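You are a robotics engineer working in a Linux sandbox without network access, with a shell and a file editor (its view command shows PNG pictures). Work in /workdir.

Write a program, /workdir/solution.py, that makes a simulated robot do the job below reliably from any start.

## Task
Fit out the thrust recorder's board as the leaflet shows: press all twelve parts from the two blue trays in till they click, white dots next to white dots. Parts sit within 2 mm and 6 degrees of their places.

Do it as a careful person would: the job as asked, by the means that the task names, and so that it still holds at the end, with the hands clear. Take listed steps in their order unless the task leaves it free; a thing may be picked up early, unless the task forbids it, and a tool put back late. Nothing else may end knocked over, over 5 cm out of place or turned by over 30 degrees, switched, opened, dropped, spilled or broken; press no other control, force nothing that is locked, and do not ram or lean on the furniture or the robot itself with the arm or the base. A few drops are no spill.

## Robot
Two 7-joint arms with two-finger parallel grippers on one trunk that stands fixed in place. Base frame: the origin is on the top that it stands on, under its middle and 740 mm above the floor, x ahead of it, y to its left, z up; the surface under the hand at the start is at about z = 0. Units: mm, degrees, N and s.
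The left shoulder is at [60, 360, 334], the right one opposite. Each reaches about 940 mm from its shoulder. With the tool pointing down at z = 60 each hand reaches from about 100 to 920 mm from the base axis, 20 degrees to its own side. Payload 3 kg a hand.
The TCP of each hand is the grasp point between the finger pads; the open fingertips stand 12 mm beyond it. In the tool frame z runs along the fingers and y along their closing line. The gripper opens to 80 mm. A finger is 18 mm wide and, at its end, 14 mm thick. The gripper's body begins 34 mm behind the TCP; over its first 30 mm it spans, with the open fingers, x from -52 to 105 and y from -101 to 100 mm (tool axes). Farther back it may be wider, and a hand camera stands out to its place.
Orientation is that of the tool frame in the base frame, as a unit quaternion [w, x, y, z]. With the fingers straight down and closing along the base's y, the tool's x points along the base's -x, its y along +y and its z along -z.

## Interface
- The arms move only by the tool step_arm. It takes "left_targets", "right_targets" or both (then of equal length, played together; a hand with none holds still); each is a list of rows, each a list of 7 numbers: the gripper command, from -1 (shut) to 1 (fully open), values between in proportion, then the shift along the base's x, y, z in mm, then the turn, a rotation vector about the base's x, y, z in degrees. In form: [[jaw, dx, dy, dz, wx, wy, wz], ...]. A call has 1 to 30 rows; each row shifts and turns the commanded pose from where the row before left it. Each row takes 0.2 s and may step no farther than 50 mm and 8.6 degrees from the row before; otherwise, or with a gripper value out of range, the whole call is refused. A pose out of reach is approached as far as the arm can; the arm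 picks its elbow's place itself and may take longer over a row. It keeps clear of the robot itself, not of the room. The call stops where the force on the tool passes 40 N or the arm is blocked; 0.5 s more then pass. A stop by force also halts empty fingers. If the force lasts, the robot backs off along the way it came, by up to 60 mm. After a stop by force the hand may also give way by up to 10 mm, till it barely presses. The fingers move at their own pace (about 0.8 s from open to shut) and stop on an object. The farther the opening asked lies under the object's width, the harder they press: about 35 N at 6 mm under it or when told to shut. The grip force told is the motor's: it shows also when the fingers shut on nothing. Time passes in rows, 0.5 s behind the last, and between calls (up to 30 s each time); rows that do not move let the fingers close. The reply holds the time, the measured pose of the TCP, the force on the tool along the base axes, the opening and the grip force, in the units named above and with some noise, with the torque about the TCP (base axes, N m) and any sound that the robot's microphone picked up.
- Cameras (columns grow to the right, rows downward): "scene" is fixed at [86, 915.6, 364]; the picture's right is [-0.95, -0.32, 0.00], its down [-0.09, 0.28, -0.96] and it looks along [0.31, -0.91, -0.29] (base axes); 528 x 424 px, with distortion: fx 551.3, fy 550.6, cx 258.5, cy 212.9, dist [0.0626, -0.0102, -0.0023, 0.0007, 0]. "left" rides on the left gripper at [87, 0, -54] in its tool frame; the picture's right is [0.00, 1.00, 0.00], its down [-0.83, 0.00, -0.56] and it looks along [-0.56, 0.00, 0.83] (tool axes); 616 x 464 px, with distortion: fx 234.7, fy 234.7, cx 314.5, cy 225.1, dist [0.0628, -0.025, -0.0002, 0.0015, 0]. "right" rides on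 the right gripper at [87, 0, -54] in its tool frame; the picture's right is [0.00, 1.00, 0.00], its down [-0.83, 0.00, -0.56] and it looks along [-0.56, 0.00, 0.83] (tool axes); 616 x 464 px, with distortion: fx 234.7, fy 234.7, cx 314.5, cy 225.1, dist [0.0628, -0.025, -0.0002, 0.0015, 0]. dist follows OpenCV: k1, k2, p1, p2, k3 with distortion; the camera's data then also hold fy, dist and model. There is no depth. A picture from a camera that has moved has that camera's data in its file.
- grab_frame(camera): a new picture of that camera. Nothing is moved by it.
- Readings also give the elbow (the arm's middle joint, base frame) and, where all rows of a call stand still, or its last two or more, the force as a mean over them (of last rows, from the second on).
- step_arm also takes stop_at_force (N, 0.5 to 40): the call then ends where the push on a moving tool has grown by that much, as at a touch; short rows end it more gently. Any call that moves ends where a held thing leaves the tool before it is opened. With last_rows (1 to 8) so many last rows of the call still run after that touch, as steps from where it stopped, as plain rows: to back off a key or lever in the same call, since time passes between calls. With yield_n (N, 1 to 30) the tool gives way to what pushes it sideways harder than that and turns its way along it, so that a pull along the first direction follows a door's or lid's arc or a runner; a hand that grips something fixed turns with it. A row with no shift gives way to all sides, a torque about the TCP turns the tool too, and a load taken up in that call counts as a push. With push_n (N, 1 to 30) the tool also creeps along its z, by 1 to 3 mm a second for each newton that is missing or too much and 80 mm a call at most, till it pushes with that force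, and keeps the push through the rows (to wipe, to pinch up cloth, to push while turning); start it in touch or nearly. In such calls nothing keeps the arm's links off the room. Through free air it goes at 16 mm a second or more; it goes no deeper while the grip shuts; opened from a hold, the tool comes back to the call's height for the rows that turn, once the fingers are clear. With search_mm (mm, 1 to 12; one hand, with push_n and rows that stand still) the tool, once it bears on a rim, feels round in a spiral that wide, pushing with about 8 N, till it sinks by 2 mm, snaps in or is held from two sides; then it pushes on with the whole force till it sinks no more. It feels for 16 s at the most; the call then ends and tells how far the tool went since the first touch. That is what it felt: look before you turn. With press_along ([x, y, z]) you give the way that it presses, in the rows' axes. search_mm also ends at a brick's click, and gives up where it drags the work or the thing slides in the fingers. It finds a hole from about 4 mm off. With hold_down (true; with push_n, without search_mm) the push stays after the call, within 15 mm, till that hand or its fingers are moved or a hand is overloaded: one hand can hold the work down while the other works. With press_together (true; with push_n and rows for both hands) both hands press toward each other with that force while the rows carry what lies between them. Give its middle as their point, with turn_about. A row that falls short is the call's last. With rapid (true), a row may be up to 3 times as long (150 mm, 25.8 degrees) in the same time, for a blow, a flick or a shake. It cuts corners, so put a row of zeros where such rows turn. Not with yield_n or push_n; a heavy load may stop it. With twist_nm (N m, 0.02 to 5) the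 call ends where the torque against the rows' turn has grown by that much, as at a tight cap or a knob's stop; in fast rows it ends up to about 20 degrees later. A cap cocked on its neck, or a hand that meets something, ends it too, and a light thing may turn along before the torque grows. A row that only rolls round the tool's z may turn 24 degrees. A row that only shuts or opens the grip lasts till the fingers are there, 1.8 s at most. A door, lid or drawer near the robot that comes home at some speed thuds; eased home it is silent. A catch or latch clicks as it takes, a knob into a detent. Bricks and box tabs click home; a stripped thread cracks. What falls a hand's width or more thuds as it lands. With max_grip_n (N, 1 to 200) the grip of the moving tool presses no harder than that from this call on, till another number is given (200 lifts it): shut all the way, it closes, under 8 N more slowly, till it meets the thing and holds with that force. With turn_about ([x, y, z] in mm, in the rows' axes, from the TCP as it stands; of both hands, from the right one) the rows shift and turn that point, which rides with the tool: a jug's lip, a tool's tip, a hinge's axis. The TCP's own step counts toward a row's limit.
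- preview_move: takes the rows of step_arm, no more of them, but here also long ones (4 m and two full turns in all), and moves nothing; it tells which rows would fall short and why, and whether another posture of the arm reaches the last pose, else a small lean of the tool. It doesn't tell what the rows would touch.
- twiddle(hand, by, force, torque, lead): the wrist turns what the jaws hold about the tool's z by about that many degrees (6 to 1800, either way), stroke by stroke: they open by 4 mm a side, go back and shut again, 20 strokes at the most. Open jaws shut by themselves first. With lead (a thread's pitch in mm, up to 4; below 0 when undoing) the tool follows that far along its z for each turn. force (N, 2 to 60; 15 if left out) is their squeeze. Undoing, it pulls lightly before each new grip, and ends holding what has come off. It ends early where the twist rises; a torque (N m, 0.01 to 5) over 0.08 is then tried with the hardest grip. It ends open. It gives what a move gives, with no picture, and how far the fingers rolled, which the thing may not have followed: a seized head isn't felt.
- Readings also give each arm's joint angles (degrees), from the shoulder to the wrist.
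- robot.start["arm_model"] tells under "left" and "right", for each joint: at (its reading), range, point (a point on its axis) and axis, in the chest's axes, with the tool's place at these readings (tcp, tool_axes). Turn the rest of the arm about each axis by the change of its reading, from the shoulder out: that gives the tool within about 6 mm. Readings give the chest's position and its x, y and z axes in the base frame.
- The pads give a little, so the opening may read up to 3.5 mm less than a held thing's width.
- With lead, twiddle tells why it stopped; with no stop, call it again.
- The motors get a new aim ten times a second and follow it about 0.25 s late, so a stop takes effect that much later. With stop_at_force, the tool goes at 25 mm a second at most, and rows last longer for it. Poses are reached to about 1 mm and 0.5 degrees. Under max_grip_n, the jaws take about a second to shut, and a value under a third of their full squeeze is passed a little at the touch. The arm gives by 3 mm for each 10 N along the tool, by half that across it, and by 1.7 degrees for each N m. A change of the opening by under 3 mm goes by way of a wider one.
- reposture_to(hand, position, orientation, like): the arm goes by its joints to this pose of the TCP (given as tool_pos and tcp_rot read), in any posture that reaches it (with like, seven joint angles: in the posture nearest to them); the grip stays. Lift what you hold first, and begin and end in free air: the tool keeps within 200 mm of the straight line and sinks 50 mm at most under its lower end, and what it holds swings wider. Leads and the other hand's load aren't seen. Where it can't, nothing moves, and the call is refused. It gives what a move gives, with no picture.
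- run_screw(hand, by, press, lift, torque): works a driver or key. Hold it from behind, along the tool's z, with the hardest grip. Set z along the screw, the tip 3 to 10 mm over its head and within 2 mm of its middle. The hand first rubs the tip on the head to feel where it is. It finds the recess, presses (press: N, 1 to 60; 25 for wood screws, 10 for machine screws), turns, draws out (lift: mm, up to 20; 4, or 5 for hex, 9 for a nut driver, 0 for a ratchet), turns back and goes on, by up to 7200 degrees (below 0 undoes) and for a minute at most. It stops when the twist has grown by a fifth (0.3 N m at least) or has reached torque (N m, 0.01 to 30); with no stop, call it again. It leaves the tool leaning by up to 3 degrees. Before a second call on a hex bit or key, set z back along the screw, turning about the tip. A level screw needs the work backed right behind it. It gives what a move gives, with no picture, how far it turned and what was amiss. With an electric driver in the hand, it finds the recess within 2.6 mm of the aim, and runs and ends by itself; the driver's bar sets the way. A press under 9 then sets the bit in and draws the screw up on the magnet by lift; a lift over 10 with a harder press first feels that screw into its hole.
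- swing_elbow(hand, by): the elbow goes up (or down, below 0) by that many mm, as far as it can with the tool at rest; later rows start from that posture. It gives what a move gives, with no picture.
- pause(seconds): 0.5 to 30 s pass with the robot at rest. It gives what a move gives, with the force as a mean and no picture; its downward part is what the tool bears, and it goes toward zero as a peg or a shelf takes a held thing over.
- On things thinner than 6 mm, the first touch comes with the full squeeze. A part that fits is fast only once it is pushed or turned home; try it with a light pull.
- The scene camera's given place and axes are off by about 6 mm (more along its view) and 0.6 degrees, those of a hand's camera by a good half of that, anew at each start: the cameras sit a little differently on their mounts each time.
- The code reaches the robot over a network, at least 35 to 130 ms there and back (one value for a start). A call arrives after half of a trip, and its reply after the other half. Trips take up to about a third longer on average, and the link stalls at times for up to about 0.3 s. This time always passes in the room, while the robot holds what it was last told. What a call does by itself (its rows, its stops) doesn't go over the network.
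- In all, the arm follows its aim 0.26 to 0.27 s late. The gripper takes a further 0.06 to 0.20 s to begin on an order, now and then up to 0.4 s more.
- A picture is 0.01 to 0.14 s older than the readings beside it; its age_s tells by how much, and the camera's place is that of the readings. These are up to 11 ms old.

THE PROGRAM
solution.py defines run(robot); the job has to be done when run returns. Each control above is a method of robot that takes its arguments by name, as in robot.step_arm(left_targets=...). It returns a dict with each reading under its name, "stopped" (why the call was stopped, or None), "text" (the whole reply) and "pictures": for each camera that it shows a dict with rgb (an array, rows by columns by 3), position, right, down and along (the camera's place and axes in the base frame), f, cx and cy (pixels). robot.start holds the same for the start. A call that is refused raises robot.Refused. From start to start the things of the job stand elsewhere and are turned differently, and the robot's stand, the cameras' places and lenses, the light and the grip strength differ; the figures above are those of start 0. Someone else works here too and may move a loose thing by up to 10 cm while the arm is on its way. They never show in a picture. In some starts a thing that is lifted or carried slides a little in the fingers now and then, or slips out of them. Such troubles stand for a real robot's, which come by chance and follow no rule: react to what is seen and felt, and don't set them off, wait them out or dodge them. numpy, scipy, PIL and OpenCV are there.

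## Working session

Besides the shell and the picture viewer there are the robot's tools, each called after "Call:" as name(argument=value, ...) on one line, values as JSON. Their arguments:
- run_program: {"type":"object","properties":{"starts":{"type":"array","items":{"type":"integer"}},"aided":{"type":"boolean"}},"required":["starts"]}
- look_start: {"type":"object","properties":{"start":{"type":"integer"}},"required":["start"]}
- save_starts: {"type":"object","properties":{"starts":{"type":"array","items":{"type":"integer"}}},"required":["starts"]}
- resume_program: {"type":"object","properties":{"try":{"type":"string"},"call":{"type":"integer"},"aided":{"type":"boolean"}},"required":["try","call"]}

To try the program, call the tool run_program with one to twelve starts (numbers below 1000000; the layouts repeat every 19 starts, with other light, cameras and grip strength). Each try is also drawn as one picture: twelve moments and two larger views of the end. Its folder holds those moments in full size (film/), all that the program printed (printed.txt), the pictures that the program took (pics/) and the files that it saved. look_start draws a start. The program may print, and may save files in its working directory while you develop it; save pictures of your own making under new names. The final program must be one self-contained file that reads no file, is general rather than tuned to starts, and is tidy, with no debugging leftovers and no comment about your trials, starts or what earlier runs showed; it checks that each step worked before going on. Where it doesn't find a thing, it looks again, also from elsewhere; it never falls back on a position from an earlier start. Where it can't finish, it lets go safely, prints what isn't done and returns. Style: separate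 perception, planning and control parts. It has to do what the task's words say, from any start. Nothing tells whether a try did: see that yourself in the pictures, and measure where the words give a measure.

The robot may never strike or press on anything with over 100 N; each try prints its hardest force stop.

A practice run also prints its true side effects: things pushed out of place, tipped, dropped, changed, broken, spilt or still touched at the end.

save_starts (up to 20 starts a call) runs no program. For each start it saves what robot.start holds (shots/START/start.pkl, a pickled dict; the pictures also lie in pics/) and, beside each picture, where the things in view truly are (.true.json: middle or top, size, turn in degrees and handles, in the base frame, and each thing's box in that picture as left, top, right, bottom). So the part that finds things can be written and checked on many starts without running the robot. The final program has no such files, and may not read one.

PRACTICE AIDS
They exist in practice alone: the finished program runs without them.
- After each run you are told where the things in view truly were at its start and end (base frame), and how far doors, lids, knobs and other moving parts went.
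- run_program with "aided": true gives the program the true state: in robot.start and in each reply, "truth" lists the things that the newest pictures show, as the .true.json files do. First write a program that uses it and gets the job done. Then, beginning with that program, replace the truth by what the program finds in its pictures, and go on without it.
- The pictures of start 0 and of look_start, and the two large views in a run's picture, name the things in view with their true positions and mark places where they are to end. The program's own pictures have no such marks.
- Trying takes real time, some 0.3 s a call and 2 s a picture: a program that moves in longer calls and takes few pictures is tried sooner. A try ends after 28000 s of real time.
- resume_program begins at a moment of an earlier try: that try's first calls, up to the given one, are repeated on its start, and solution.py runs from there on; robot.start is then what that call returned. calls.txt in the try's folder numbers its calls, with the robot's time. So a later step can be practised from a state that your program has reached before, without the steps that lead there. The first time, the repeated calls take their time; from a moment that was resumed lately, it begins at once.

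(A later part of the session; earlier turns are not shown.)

Call:
run_program(starts=[0,1,2,3,4,5,6,7,8,9], aided=true)

```text
start 0: the program ran to its end; ended at 1405 s after 748 calls; force stops 0; side effects: none; picture: runs/015_start0/film.png
truly, at the start (base frame, mm): recorder carrier board middle [356.0, 4.0, 18.0], turned -94.0 degrees; blue processor module middle [183.0, 145.0, 6.0], turned 132.0 degrees; green amplifier module middle [452.0, 246.0, 9.0], turned -74.0 degrees; green amplifier module middle [242.0, -242.0, 5.0], turned -92.0 degrees; red current module middle [481.0, -83.0, 6.0], turned 45.0 degrees; purple clock module middle [255.0, 399.0, 6.0], turned 114.0 degrees; teal display module middle [479.0, 103.0, 6.0], turned -38.0 degrees; orange relay middle [471.0, -32.0, 10.0], turned -156.0 degrees; black buzzer middle [492.0, 25.0, 8.0], turned 59.0 degrees; yellow fuse middle [346.0, -340.0, 6.0], turned -39.0 degrees; green terminal plug middle [405.0, -263.0, 10.0], turned -103.0 degrees; green terminal plug middle [382.0, 196.0, 10.0], turned 71.0 degrees; silver menu knob middle [205.0, 29.0, 8.0], turned 47.0 degrees; thrust recorder leaflet middle [615.0, -10.0, 133.0], turned -90.0 degrees; blue parts tray middle [365.0, -265.0, 7.0], turned -90.0 degrees; yellow duster middle [341.0, -594.0, 17.0]
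truly, at the end (base frame, mm): recorder carrier board middle [356.0, 3.0, 18.0], turned -94.0 degrees; blue processor module middle [183.0, 145.0, 6.0], turned 132.0 degrees; green amplifier module middle [452.0, 245.0, 9.0], turned -74.0 degrees; green amplifier module middle [404.0, 68.0, 25.0], turned -94.0 degrees; red current module middle [481.0, -83.0, 6.0], turned 45.0 degrees; purple clock module middle [255.0, 399.0, 6.0], turned 114.0 degrees; teal display module middle [479.0, 103.0, 6.0], turned -38.0 degrees; orange relay middle [471.0, -32.0, 10.0], turned -156.0 degrees; black buzzer middle [492.0, 25.0, 8.0], turned 59.0 degrees; yellow fuse middle [346.0, -340.0, 6.0], turned -39.0 degrees; green terminal plug middle [355.0, -238.0, 10.0], turned -102.0 degrees; green terminal plug middle [383.0, 194.0, 10.0], turned 71.0 degrees; silver menu knob middle [205.0, 29.0, 8.0], turned 47.0 degrees
TORQUE: the fingers met something above the amplifier
TORQUE: there is no way to take the amplifier
TORQUE: there is no way to take the amplifier
TORQUE: there is no way to take the amplifier
TORQUE: there is no way to take the amplifier
TORQUE: there is no way to take the amplifier
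TORQUE: there is no way to take the amplifier
TORQUE: there is no way to take the amplifier
TORQUE: there is no way to take the amplifier
giving up on TORQUE
not done: TORQUE, FUSE, CURRENT, CLOCK, CPU, RELAY, BUZZER, DISPLAY, MOTOR, POWER, MENU

start 1: the program ran to its end; ended at 1859 s after 1322 calls; force stops 0; side effects: none; picture: runs/015_start1/film.png
truly, at the start (base frame, mm): recorder carrier board middle [338.0, -80.0, 18.0], turned -3.0 degrees; blue processor module middle [278.0, 114.0, 10.0], turned -102.0 degrees; green amplifier module middle [323.0, 277.0, 9.0], turned -118.0 degrees; green amplifier module middle [450.0, -302.0, 9.0], turned 127.0 degrees; red current module middle [352.0, -407.0, 10.0], turned 108.0 degrees; purple clock module middle [312.0, 346.0, 6.0], turned -42.0 degrees; teal display module middle [200.0, 267.0, 6.0], turned 147.0 degrees; orange relay middle [238.0, -359.0, 10.0], turned 2.0 degrees; black buzzer middle [462.0, 286.0, 11.0], turned -166.0 degrees; yellow fuse middle [478.0, -59.0, 9.0], turned -121.0 degrees; green terminal plug middle [271.0, 45.0, 6.0], turned -155.0 degrees; green terminal plug middle [316.0, 190.0, 10.0], turned 34.0 degrees; silver menu knob middle [275.0, -305.0, 12.0], turned -3.0 degrees; thrust recorder leaflet middle [611.0, -32.0, 133.0], turned -91.0 degrees; blue parts tray middle [365.0, -315.0, 7.0], turned -90.0 degrees; yellow duster middle [341.0, -644.0, 17.0]
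truly, at the end (base frame, mm): recorder carrier board middle [338.0, -80.0, 18.0], turned -3.0 degrees; blue processor module middle [272.0, -77.0, 26.0], turned -3.0 degrees; green amplifier module middle [319.0, -35.0, 25.0], turned -3.0 degrees; green amplifier module middle [273.0, -33.0, 25.0], turned -3.0 degrees; red current module middle [364.0, -38.0, 26.0], turned -3.0 degrees; purple clock module middle [325.0, -80.0, 26.0], turned -3.0 degrees; teal display module middle [200.0, 267.0, 6.0], turned 147.0 degrees; orange relay middle [368.0, -82.0, 30.0], turned -3.0 degrees; black buzzer middle [190.0, -71.0, 8.0], turned -126.0 degrees; yellow fuse middle [411.0, -40.0, 28.0], turned -3.0 degrees; green terminal plug middle [271.0, 45.0, 6.0], turned -155.0 degrees; green terminal plug middle [318.0, 186.0, 10.0], turned 34.0 degrees; silver menu knob middle [275.0, -305.0, 12.0], turned -3.0 degrees
CPU: the fingers met something above the processor
RELAY: there is no way for the left hand to [ 237. -359.   63.]
BUZZER: the fingers met something above the buzzer
BUZZER: the right hand did not get a proper hold of the buzzer
BUZZER: the right hand did not get a proper hold of the buzzer
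BUZZER: the buzzer is no longer where it was
BUZZER: the buzzer does not go in
giving up on BUZZER
not done: BUZZER, DISPLAY, MOTOR, POWER, MENU

start 2: the program ran to its end; ended at 786 s after 677 calls; force stops 0; side effects: log clock is still touched; picture: runs/015_start2/film.png
truly, at the start (base frame, mm): recorder carrier board middle [354.0, 6.0, 18.0], turned -91.0 degrees; blue processor module middle [161.0, 285.0, 6.0], turned 35.0 degrees; green amplifier module middle [416.0, 196.0, 9.0], turned 74.0 degrees; green amplifier module middle [308.0, -190.0, 9.0], turned 138.0 degrees; red current module middle [240.0, -232.0, 6.0], turned 94.0 degrees; purple clock module middle [305.0, 403.0, 6.0], turned 153.0 degrees; teal display module middle [528.0, 277.0, 6.0], turned -166.0 degrees; orange relay middle [418.0, -348.0, 14.0], turned -87.0 degrees; black buzzer middle [456.0, 8.0, 8.0], turned -149.0 degrees; yellow fuse middle [365.0, -180.0, 6.0], turned 140.0 degrees; green terminal plug middle [219.0, -121.0, 6.0], turned -125.0 degrees; green terminal plug middle [226.0, -54.0, 6.0], turned -45.0 degrees; silver menu knob middle [475.0, -127.0, 8.0], turned -106.0 degrees; thrust recorder leaflet middle [615.0, -10.0, 133.0], turned -90.0 degrees; blue parts tray middle [361.0, -268.0, 7.0], turned -90.0 degrees; blue module tray middle [365.0, 245.0, 7.0], turned -90.0 degrees
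truly, at the end (base frame, mm): recorder carrier board middle [354.0, 6.0, 18.0], turned -91.0 degrees; green amplifier module middle [398.0, 27.0, 25.0], turned -91.0 degrees; green amplifier module middle [399.0, 73.0, 25.0], turned -91.0 degrees; red current module middle [398.0, -19.0, 26.0], turned -90.0 degrees; purple clock module middle [326.0, 401.0, 46.0], turned 153.0 degrees; teal display module middle [528.0, 277.0, 6.0], turned -166.0 degrees; orange relay middle [418.0, -348.0, 14.0], turned -87.0 degrees; black buzzer middle [456.0, 8.0, 8.0], turned -149.0 degrees; yellow fuse middle [397.0, -65.0, 28.0], turned -91.0 degrees; silver menu knob middle [475.0, -127.0, 8.0], turned -106.0 degrees; blue module tray middle [365.0, 245.0, 7.0], turned -90.0 degrees; teal junior t-shirt middle [366.0, 549.0, 38.0]; white laundry tub middle [360.0, 560.0, 35.0], turned 0.0 degrees
FUSE: the left hand did not get where it was sent (out of reach)
FUSE: the left hand did not get where it was sent (out of reach)
FUSE: the left hand did not get where it was sent (out of reach)
CLOCK: the right hand did not get where it was sent (out of reach)
CLOCK: there is no room to put the clock module down
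CLOCK: there is no room to put the clock module down
CLOCK: there is no room to put the clock module down
CLOCK: there is no room to put the clock module down
CLOCK: there is no room to put the clock module down
CLOCK: there is no room to put the clock module down
CLOCK: there is no room to put the clock module down
giving up on CLOCK
while letting go: there is no room to put the clock module down
while letting go: there is no room to put the clock module down
while letting go: there is no room to put the clock module down
not done: CLOCK, CPU, RELAY, BUZZER, DISPLAY, MOTOR, POWER, MENU

start 3: the program ran to its end; ended at 474 s after 382 calls; force stops 1, the hardest at 40 N; side effects: log fuse is still touched; picture: runs/015_start3/film.png
truly, at the start (base frame, mm): recorder carrier board middle [338.0, -72.0, 18.0], turned -84.0 degrees; blue processor module middle [395.0, 181.0, 10.0], turned 170.0 degrees; green amplifier module middle [234.0, 228.0, 9.0], turned -22.0 degrees; green amplifier module middle [198.0, -191.0, 5.0], turned 54.0 degrees; red current module middle [265.0, -320.0, 10.0], turned 71.0 degrees; purple clock module middle [177.0, -41.0, 6.0], turned -10.0 degrees; teal display module middle [196.0, 45.0, 6.0], turned -4.0 degrees; orange relay middle [202.0, -82.0, 10.0], turned -176.0 degrees; black buzzer middle [412.0, 235.0, 12.0], turned 136.0 degrees; yellow fuse middle [268.0, -440.0, 9.0], turned -127.0 degrees; green terminal plug middle [171.0, -12.0, 6.0], turned 7.0 degrees; green terminal plug middle [308.0, 211.0, 10.0], turned 18.0 degrees; silver menu knob middle [266.0, -394.0, 12.0], turned -158.0 degrees; thrust recorder leaflet middle [560.0, -58.0, 133.0], turned -89.0 degrees; blue module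 tray middle [315.0, 195.0, 7.0], turned -90.0 degrees; yellow duster middle [291.0, -644.0, 17.0]
truly, at the end (base frame, mm): recorder carrier board middle [338.0, -73.0, 18.0], turned -84.0 degrees; blue processor module middle [395.0, 181.0, 10.0], turned 170.0 degrees; green amplifier module middle [374.0, 0.0, 25.0], turned -83.0 degrees; green amplifier module middle [380.0, -46.0, 25.0], turned -83.0 degrees; red current module middle [265.0, -320.0, 10.0], turned 71.0 degrees; purple clock module middle [177.0, -41.0, 6.0], turned -10.0 degrees; teal display module middle [196.0, 45.0, 6.0], turned -4.0 degrees; orange relay middle [202.0, -82.0, 10.0], turned -176.0 degrees; black buzzer middle [412.0, 235.0, 12.0], turned 136.0 degrees; yellow fuse middle [291.0, -459.0, 45.0], turned -124.0 degrees; green terminal plug middle [171.0, -12.0, 6.0], turned 7.0 degrees; green terminal plug middle [308.0, 211.0, 10.0], turned 18.0 degrees; silver menu knob middle [266.0, -394.0, 12.0], turned -158.0 degrees; blue parts tray middle [315.0, -315.0, 7.0], turned -90.0 degrees; yellow duster middle [291.0, -644.0, 17.0]
FUSE: there is no room to put the fuse down
FUSE: there is no room to put the fuse down
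FUSE: there is no room to put the fuse down
FUSE: there is no room to put the fuse down
FUSE: there is no room to put the fuse down
FUSE: there is no room to put the fuse down
FUSE: there is no room to put the fuse down
giving up on FUSE
while letting go: there is no room to put the fuse down
while letting go: there is no room to put the fuse down
while letting go: there is no room to put the fuse down
not done: FUSE, CURRENT, CLOCK, CPU, RELAY, BUZZER, DISPLAY, MOTOR, POWER, MENU

start 4: the program ran to its end; ended at 670 s after 371 calls; force stops 0; side effects: none; picture: runs/015_start4/film.png
truly, at the start (base frame, mm): recorder carrier board middle [365.0, 40.0, 18.0], turned -90.0 degrees; blue processor module middle [193.0, 234.0, 6.0], turned -140.0 degrees; green amplifier module middle [268.0, 385.0, 9.0], turned 90.0 degrees; green amplifier module middle [487.0, -297.0, 5.0], turned 93.0 degrees; red current module middle [408.0, -275.0, 10.0], turned 164.0 degrees; purple clock module middle [298.0, 264.0, 12.0], turned -40.0 degrees; teal display module middle [432.0, 220.0, 10.0], turned -65.0 degrees; orange relay middle [467.0, 128.0, 10.0], turned 34.0 degrees; black buzzer middle [380.0, 173.0, 8.0], turned 66.0 degrees; yellow fuse middle [398.0, -165.0, 6.0], turned 75.0 degrees; green terminal plug middle [389.0, -341.0, 6.0], turned -3.0 degrees; green terminal plug middle [253.0, 146.0, 6.0], turned -97.0 degrees; silver menu knob middle [223.0, -264.0, 8.0], turned 90.0 degrees; thrust recorder leaflet middle [606.0, 19.0, 133.0], turned -90.0 degrees; blue module tray middle [365.0, 295.0, 7.0], turned -90.0 degrees; blue parts tray middle [365.0, -215.0, 7.0], turned -90.0 degrees
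truly, at the end (base frame, mm): recorder carrier board middle [365.0, 40.0, 18.0], turned -90.0 degrees; blue processor module middle [193.0, 234.0, 6.0], turned -140.0 degrees; green amplifier module middle [272.0, 385.0, 9.0], turned 89.0 degrees; green amplifier module middle [487.0, -297.0, 5.0], turned 93.0 degrees; red current module middle [408.0, -275.0, 10.0], turned 164.0 degrees; purple clock module middle [300.0, 265.0, 13.0], turned -44.0 degrees; teal display module middle [434.0, 218.0, 10.0], turned -65.0 degrees; orange relay middle [467.0, 128.0, 10.0], turned 34.0 degrees; black buzzer middle [380.0, 173.0, 8.0], turned 66.0 degrees; yellow fuse middle [398.0, -165.0, 6.0], turned 75.0 degrees; green terminal plug middle [389.0, -341.0, 6.0], turned -3.0 degrees; green terminal plug middle [253.0, 146.0, 6.0], turned -97.0 degrees; silver menu knob middle [223.0, -264.0, 8.0], turned 90.0 degrees
THRUST: the right hand did not get a proper hold of the amplifier
THRUST: there is no way to take the amplifier
THRUST: the fingers met something above the amplifier
THRUST: there is no way to take the amplifier
THRUST: there is no way to take the amplifier
THRUST: there is no way to take the amplifier
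THRUST: the right hand did not get a proper hold of the amplifier
THRUST: there is no way to take the amplifier
THRUST: there is no way to take the amplifier
giving up on THRUST
not done: THRUST, TORQUE, FUSE, CURRENT, CLOCK, CPU, RELAY, BUZZER, DISPLAY, MOTOR, POWER, MENU

start 5: the program ran to its end; ended at 1610 s after 824 calls; force stops 0; side effects: none; picture: runs/015_start5/film.png
truly, at the start (base frame, mm): recorder carrier board middle [378.0, -159.0, 18.0], turned -69.0 degrees; blue processor module middle [120.0, 144.0, 6.0], turned -59.0 degrees; green amplifier module middle [319.0, 100.0, 9.0], turned -105.0 degrees; green amplifier module middle [175.0, -250.0, 5.0], turned -15.0 degrees; red current module middle [178.0, -341.0, 6.0], turned -148.0 degrees; purple clock module middle [322.0, 5.0, 10.0], turned -124.0 degrees; teal display module middle [161.0, 18.0, 6.0], turned -15.0 degrees; orange relay middle [212.0, -195.0, 10.0], turned 6.0 degrees; black buzzer middle [426.0, 60.0, 12.0], turned -66.0 degrees; yellow fuse middle [397.0, -405.0, 6.0], turned 136.0 degrees; green terminal plug middle [207.0, -82.0, 6.0], turned 66.0 degrees; green terminal plug middle [416.0, 25.0, 10.0], turned -48.0 degrees; silver menu knob middle [418.0, -354.0, 12.0], turned -91.0 degrees; thrust recorder leaflet middle [602.0, -140.0, 133.0], turned -89.0 degrees; blue module tray middle [365.0, 95.0, 7.0], turned -90.0 degrees; blue parts tray middle [360.0, -432.0, 7.0], turned -89.0 degrees
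truly, at the end (base frame, mm): recorder carrier board middle [378.0, -159.0, 18.0], turned -69.0 degrees; blue processor module middle [120.0, 144.0, 6.0], turned -59.0 degrees; green amplifier module middle [357.0, 59.0, 9.0], turned -120.0 degrees; green amplifier module middle [395.0, -79.0, 25.0], turned -69.0 degrees; red current module middle [178.0, -341.0, 6.0], turned -148.0 degrees; purple clock module middle [322.0, 5.0, 10.0], turned -124.0 degrees; teal display module middle [161.0, 18.0, 6.0], turned -15.0 degrees; orange relay middle [212.0, -195.0, 10.0], turned 6.0 degrees; black buzzer middle [426.0, 60.0, 12.0], turned -66.0 degrees; yellow fuse middle [397.0, -405.0, 6.0], turned 136.0 degrees; green terminal plug middle [207.0, -82.0, 6.0], turned 66.0 degrees; green terminal plug middle [416.0, 25.0, 10.0], turned -48.0 degrees; silver menu knob middle [418.0, -354.0, 12.0], turned -91.0 degrees; teal junior t-shirt middle [366.0, 400.0, 38.0]
TORQUE: there is no way to take the amplifier
TORQUE: there is no way to take the amplifier
TORQUE: there is no way to take the amplifier
TORQUE: there is no way to take the amplifier
TORQUE: there is no way to take the amplifier
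TORQUE: there is no way to take the amplifier
TORQUE: there is no way to take the amplifier
TORQUE: there is no way to take the amplifier
TORQUE: there is no way to take the amplifier
giving up on TORQUE
not done: TORQUE, FUSE, CURRENT, CLOCK, CPU, RELAY, BUZZER, DISPLAY, MOTOR, POWER, MENU

start 6: the program ran to its end; ended at 288 s after 216 calls; force stops 1, the hardest at 40 N; side effects: none; picture: runs/015_start6/film.png
truly, at the start (base frame, mm): recorder carrier board middle [258.0, 40.0, 18.0], turned -92.0 degrees; blue processor module middle [342.0, 212.0, 10.0], turned 28.0 degrees; green amplifier module middle [422.0, 415.0, 5.0], turned 135.0 degrees; green amplifier module middle [465.0, -221.0, 5.0], turned 131.0 degrees; red current module middle [264.0, -127.0, 10.0], turned -14.0 degrees; purple clock module middle [384.0, 134.0, 6.0], turned 87.0 degrees; teal display module middle [322.0, 295.0, 10.0], turned 153.0 degrees; orange relay middle [389.0, -79.0, 10.0], turned 137.0 degrees; black buzzer middle [412.0, 333.0, 8.0], turned 89.0 degrees; green terminal plug middle [321.0, -176.0, 10.0], turned 11.0 degrees; green terminal plug middle [231.0, 351.0, 10.0], turned 153.0 degrees; silver menu knob middle [339.0, -312.0, 12.0], turned 57.0 degrees; thrust recorder leaflet middle [515.0, 40.0, 133.0], turned -90.0 degrees; yellow duster middle [241.0, -544.0, 17.0]; blue parts tray middle [265.0, -215.0, 7.0], turned -90.0 degrees
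truly, at the end (base frame, mm): recorder carrier board middle [258.0, 40.0, 18.0], turned -93.0 degrees; blue processor module middle [342.0, 212.0, 10.0], turned 28.0 degrees; green amplifier module middle [305.0, 107.0, 26.0], turned -92.0 degrees; green amplifier module middle [465.0, -221.0, 5.0], turned 131.0 degrees; red current module middle [264.0, -127.0, 10.0], turned -14.0 degrees; purple clock module middle [384.0, 134.0, 6.0], turned 87.0 degrees; teal display module middle [322.0, 295.0, 10.0], turned 153.0 degrees; orange relay middle [389.0, -79.0, 10.0], turned 137.0 degrees; black buzzer middle [412.0, 333.0, 8.0], turned 89.0 degrees; green terminal plug middle [321.0, -176.0, 10.0], turned 11.0 degrees; green terminal plug middle [231.0, 351.0, 10.0], turned 153.0 degrees; blue module tray middle [265.0, 295.0, 7.0], turned -90.0 degrees; teal junior t-shirt middle [266.0, 599.0, 38.0]; white laundry tub middle [260.0, 610.0, 35.0], turned 0.0 degrees; thrust recorder leaflet middle [515.0, 40.0, 133.0], turned -90.0 degrees
TORQUE: the right hand did not get where it was sent (out of reach)
TORQUE: the right hand did not get where it was sent (out of reach)
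TORQUE: the right hand did not get where it was sent (out of reach)
TORQUE: the right hand did not get where it was sent (out of reach)
TORQUE: the right hand did not get where it was sent (out of reach)
TORQUE: the right hand did not get where it was sent (out of reach)
TORQUE: the right hand did not get where it was sent (out of reach)
TORQUE: the right hand did not get where it was sent (out of reach)
TORQUE: the right hand did not get where it was sent (out of reach)
giving up on TORQUE
while letting go: the right hand did not get where it was sent (out of reach)
while letting go: the right hand did not get where it was sent (out of reach)
while letting go: the right hand did not get where it was sent (out of reach)
not done: TORQUE, FUSE, CURRENT, CLOCK, CPU, RELAY, BUZZER, DISPLAY, MOTOR, POWER, MENU

start 7: the program ran to its end; ended at 2350 s after 1668 calls; force stops 0; side effects: none; picture: runs/015_start7/film.png
truly, at the start (base frame, mm): recorder carrier board middle [351.0, -65.0, 18.0], turned -86.0 degrees; blue processor module middle [472.0, -73.0, 6.0], turned 96.0 degrees; green amplifier module middle [206.0, -31.0, 5.0], turned -90.0 degrees; green amplifier module middle [463.0, 32.0, 5.0], turned -104.0 degrees; red current module middle [320.0, -225.0, 10.0], turned 60.0 degrees; purple clock module middle [278.0, 279.0, 10.0], turned 71.0 degrees; teal display module middle [170.0, 195.0, 6.0], turned 59.0 degrees; orange relay middle [220.0, -456.0, 10.0], turned 21.0 degrees; black buzzer middle [246.0, 82.0, 8.0], turned -143.0 degrees; yellow fuse middle [502.0, -363.0, 9.0], turned -56.0 degrees; green terminal plug middle [235.0, -285.0, 6.0], turned 110.0 degrees; green terminal plug middle [497.0, 227.0, 6.0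], turned -166.0 degrees; silver menu knob middle [241.0, -390.0, 8.0], turned 132.0 degrees; thrust recorder leaflet middle [611.0, -67.0, 133.0], turned -91.0 degrees; blue module tray middle [365.0, 195.0, 7.0], turned -90.0 degrees; blue parts tray middle [365.0, -315.0, 7.0], turned -90.0 degrees
truly, at the end (base frame, mm): recorder carrier board middle [351.0, -66.0, 18.0], turned -86.0 degrees; blue processor module middle [346.0, 0.0, 26.0], turned -86.0 degrees; green amplifier module middle [390.0, 6.0, 25.0], turned -86.0 degrees; green amplifier module middle [393.0, -40.0, 25.0], turned -86.0 degrees; red current module middle [397.0, -87.0, 26.0], turned -86.0 degrees; purple clock module middle [350.0, -52.0, 26.0], turned -86.0 degrees; teal display module middle [303.0, -9.0, 25.0], turned -86.0 degrees; orange relay middle [353.0, -95.0, 30.0], turned -85.0 degrees; black buzzer middle [307.0, -63.0, 27.0], turned -83.0 degrees; yellow fuse middle [400.0, -132.0, 28.0], turned 94.0 degrees; green terminal plug middle [357.0, -139.0, 30.0], turned -86.0 degrees; green terminal plug middle [313.0, -143.0, 30.0], turned -86.0 degrees; silver menu knob middle [310.0, -102.0, 32.0], turned -164.0 degrees
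FUSE: the fuse is no longer where it was
CURRENT: the current module is not seen in its socket
CPU: the processor does not go in
POWER: the terminal plug does not go in
all twelve parts are in

start 8: the program ran to its end; ended at 890 s after 574 calls; force stops 1, the hardest at 40 N; side effects: none; picture: runs/015_start8/film.png
truly, at the start (base frame, mm): recorder carrier board middle [362.0, -73.0, 18.0], turned -94.0 degrees; blue processor module middle [186.0, 6.0, 6.0], turned -170.0 degrees; green amplifier module middle [380.0, 281.0, 9.0], turned -108.0 degrees; green amplifier module middle [280.0, -238.0, 9.0], turned -177.0 degrees; red current module middle [452.0, -415.0, 6.0], turned 56.0 degrees; purple clock module middle [199.0, -143.0, 6.0], turned -53.0 degrees; teal display module middle [107.0, 161.0, 6.0], turned -23.0 degrees; orange relay middle [398.0, -274.0, 14.0], turned 116.0 degrees; black buzzer middle [245.0, 112.0, 12.0], turned 43.0 degrees; yellow fuse middle [220.0, -227.0, 6.0], turned -80.0 degrees; green terminal plug middle [180.0, -241.0, 6.0], turned 67.0 degrees; green terminal plug middle [176.0, -58.0, 6.0], turned -143.0 degrees; silver menu knob middle [488.0, -365.0, 8.0], turned 175.0 degrees; thrust recorder leaflet middle [563.0, -96.0, 133.0], turned -92.0 degrees; yellow duster middle [291.0, -644.0, 17.0]; blue parts tray middle [315.0, -315.0, 7.0], turned -90.0 degrees
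truly, at the end (base frame, mm): recorder carrier board middle [362.0, -73.0, 18.0], turned -94.0 degrees; blue processor module middle [367.0, -7.0, 27.0], turned -94.0 degrees; green amplifier module middle [408.0, -54.0, 25.0], turned -93.0 degrees; green amplifier module middle [411.0, -8.0, 25.0], turned -94.0 degrees; purple clock module middle [363.0, -58.0, 27.0], turned -94.0 degrees; teal display module middle [107.0, 161.0, 6.0], turned -23.0 degrees; orange relay middle [360.0, -102.0, 30.0], turned -94.0 degrees; black buzzer middle [319.0, -64.0, 27.0], turned -93.0 degrees; yellow fuse middle [401.0, -146.0, 28.0], turned -94.0 degrees; green terminal plug middle [180.0, -241.0, 6.0], turned 67.0 degrees; green terminal plug middle [176.0, -58.0, 6.0], turned -143.0 degrees; silver menu knob middle [488.0, -365.0, 8.0], turned 175.0 degrees; blue module tray middle [315.0, 195.0, 7.0], turned -90.0 degrees; teal junior t-shirt middle [316.0, 499.0, 38.0]
DISPLAY: the right hand did not get where it was sent (out of reach)
DISPLAY: the right hand did not get where it was sent (out of reach)
DISPLAY: the right hand did not get where it was sent (out of reach)
DISPLAY: the right hand did not get where it was sent (out of reach)
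DISPLAY: the right hand did not get where it was sent (out of reach)
DISPLAY: the right hand did not get where it was sent (out of reach)
DISPLAY: the right hand did not get where it was sent (out of reach)
DISPLAY: the right hand did not get where it was sent (out of reach)
DISPLAY: the right hand did not get where it was sent (out of reach)
giving up on DISPLAY
while letting go: the right hand did not get where it was sent (out of reach)
while letting go: the right hand did not get where it was sent (out of reach)
while letting go: the right hand did not get where it was sent (out of reach)
not done: DISPLAY, MOTOR, POWER, MENU

start 9: the program ran to its end; ended at 1151 s after 762 calls; force stops 0; side effects: none; picture: runs/015_start9/film.png
truly, at the start (base frame, mm): recorder carrier board middle [324.0, 48.0, 18.0], turned -93.0 degrees; blue processor module middle [389.0, 264.0, 10.0], turned 24.0 degrees; green amplifier module middle [210.0, 145.0, 5.0], turned 47.0 degrees; green amplifier module middle [238.0, -195.0, 9.0], turned -129.0 degrees; red current module middle [167.0, -28.0, 6.0], turned 2.0 degrees; purple clock module middle [156.0, 301.0, 6.0], turned 87.0 degrees; teal display module middle [140.0, 188.0, 6.0], turned 164.0 degrees; orange relay middle [455.0, -254.0, 10.0], turned 107.0 degrees; green terminal plug middle [337.0, -345.0, 6.0], turned 88.0 degrees; green terminal plug middle [313.0, 351.0, 10.0], turned 139.0 degrees; silver menu knob middle [312.0, -172.0, 12.0], turned -167.0 degrees; thrust recorder leaflet middle [558.0, 70.0, 133.0], turned -92.0 degrees; blue parts tray middle [315.0, -215.0, 7.0], turned -90.0 degrees; yellow duster middle [291.0, -544.0, 17.0]; blue module tray middle [315.0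, 295.0, 7.0], turned -90.0 degrees
truly, at the end (base frame, mm): recorder carrier board middle [324.0, 48.0, 18.0], turned -92.0 degrees; blue processor module middle [389.0, 264.0, 10.0], turned 24.0 degrees; green amplifier module middle [369.0, 68.0, 25.0], turned -92.0 degrees; green amplifier module middle [371.0, 115.0, 25.0], turned -92.0 degrees; red current module middle [367.0, 23.0, 26.0], turned -93.0 degrees; purple clock module middle [156.0, 301.0, 6.0], turned 87.0 degrees; teal display module middle [140.0, 188.0, 6.0], turned 164.0 degrees; orange relay middle [455.0, -254.0, 10.0], turned 107.0 degrees; black buzzer middle [253.0, 336.0, 12.0], turned -71.0 degrees; yellow fuse middle [365.0, -23.0, 28.0], turned 87.0 degrees; green terminal plug middle [337.0, -345.0, 6.0], turned 88.0 degrees; green terminal plug middle [313.0, 351.0, 10.0], turned 139.0 degrees; silver menu knob middle [313.0, -172.0, 12.0], turned -167.0 degrees
CLOCK: there is no way to take the clock module
CLOCK: there is no way to take the clock module
CLOCK: there is no way to take the clock module
CLOCK: there is no way to take the clock module
CLOCK: there is no way to take the clock module
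CLOCK: there is no way to take the clock module
CLOCK: there is no way to take the clock module
CLOCK: there is no way to take the clock module
CLOCK: the right hand did not get where it was sent (out of reach)
giving up on CLOCK
not done: CLOCK, CPU, RELAY, BUZZER, DISPLAY, MOTOR, POWER, MENU
```

```bash
cd /workdir; ls; ls src dev; wc -l src/*; ls runs | tail -20; cat dev/lg.sh dev/mk.sh
```

```text
__pycache__
dev
pics
runs
shots
solution.py
src
start0
dev:
a.log
b.log
ba0.py
ba1.py
base.py
bfit.log
bfit.py
boardA.png
boardB.png
boardC.png
cal0.py
cal4.pkl
cals.pkl
cam.py
closefits.pkl
col.py
col2.py
colours.pkl
crops.py
ed.py
grips0.pkl
leafL0.png
leafL1.png
leafL2.png
leafL3.png
leafR0.png
leafR1.png
lg.sh
lib.py
mfit.py
mfit2.log
mfit2.py
mfit3.py
mk.sh
parts_fit.pkl
pics.py
rec.txt
replay.py
scenes.png
show.py
t_cal.py
t_fit.py
t_grip.py
t_h.py
t_h2.py
t_one.py
t_pl2.py
t_plan.py
t_rec.py
t_s2.py
t_sur.py
t_sv.py
t_x.py
tab.py
tab.txt
v.png
v1.png
v2.png
x_1.py
x_2.py
x_common.py
x_data.py
z_log.py

src:
a_head.py
b_shape.py
c_things.py
d_view.py
e_board.py
f_parts.py
g_survey.py
m_room.py
n_sight.py
o_holds.py
p_plans.py
r_arm.py
s_scout.py
t_job.py
    92 src/a_head.py
    86 src/b_shape.py
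   165 src/c_things.py
   209 src/d_view.py
   157 src/e_board.py
   191 src/f_parts.py
   138 src/g_survey.py
   279 src/m_room.py
    70 src/n_sight.py
   113 src/o_holds.py
   147 src/p_plans.py
   250 src/r_arm.py
   162 src/s_scout.py
   250 src/t_job.py
  2309 total
012_start0
013_start20
013_start21
013_start22
013_start23
013_start27
013_start29
013_start33
013_start37
014_start0
015_start0
015_start1
015_start2
015_start3
015_start4
015_start5
015_start6
015_start7
015_start8
015_start9
#!/bin/bash
cd /workdir; cut -c1-${2:-200} $(ls -d runs/*_start$1 | tail -1)/log.txt | sed 's/  */ /g; s/\[ /[/g'
#!/bin/bash
# usage: mk.sh [extra files]  -> solution.py
cd /workdir; cat src/[a-y]_*.py "$@" > solution.py; python3 -m py_compile solution.py && wc -l solution.py
```

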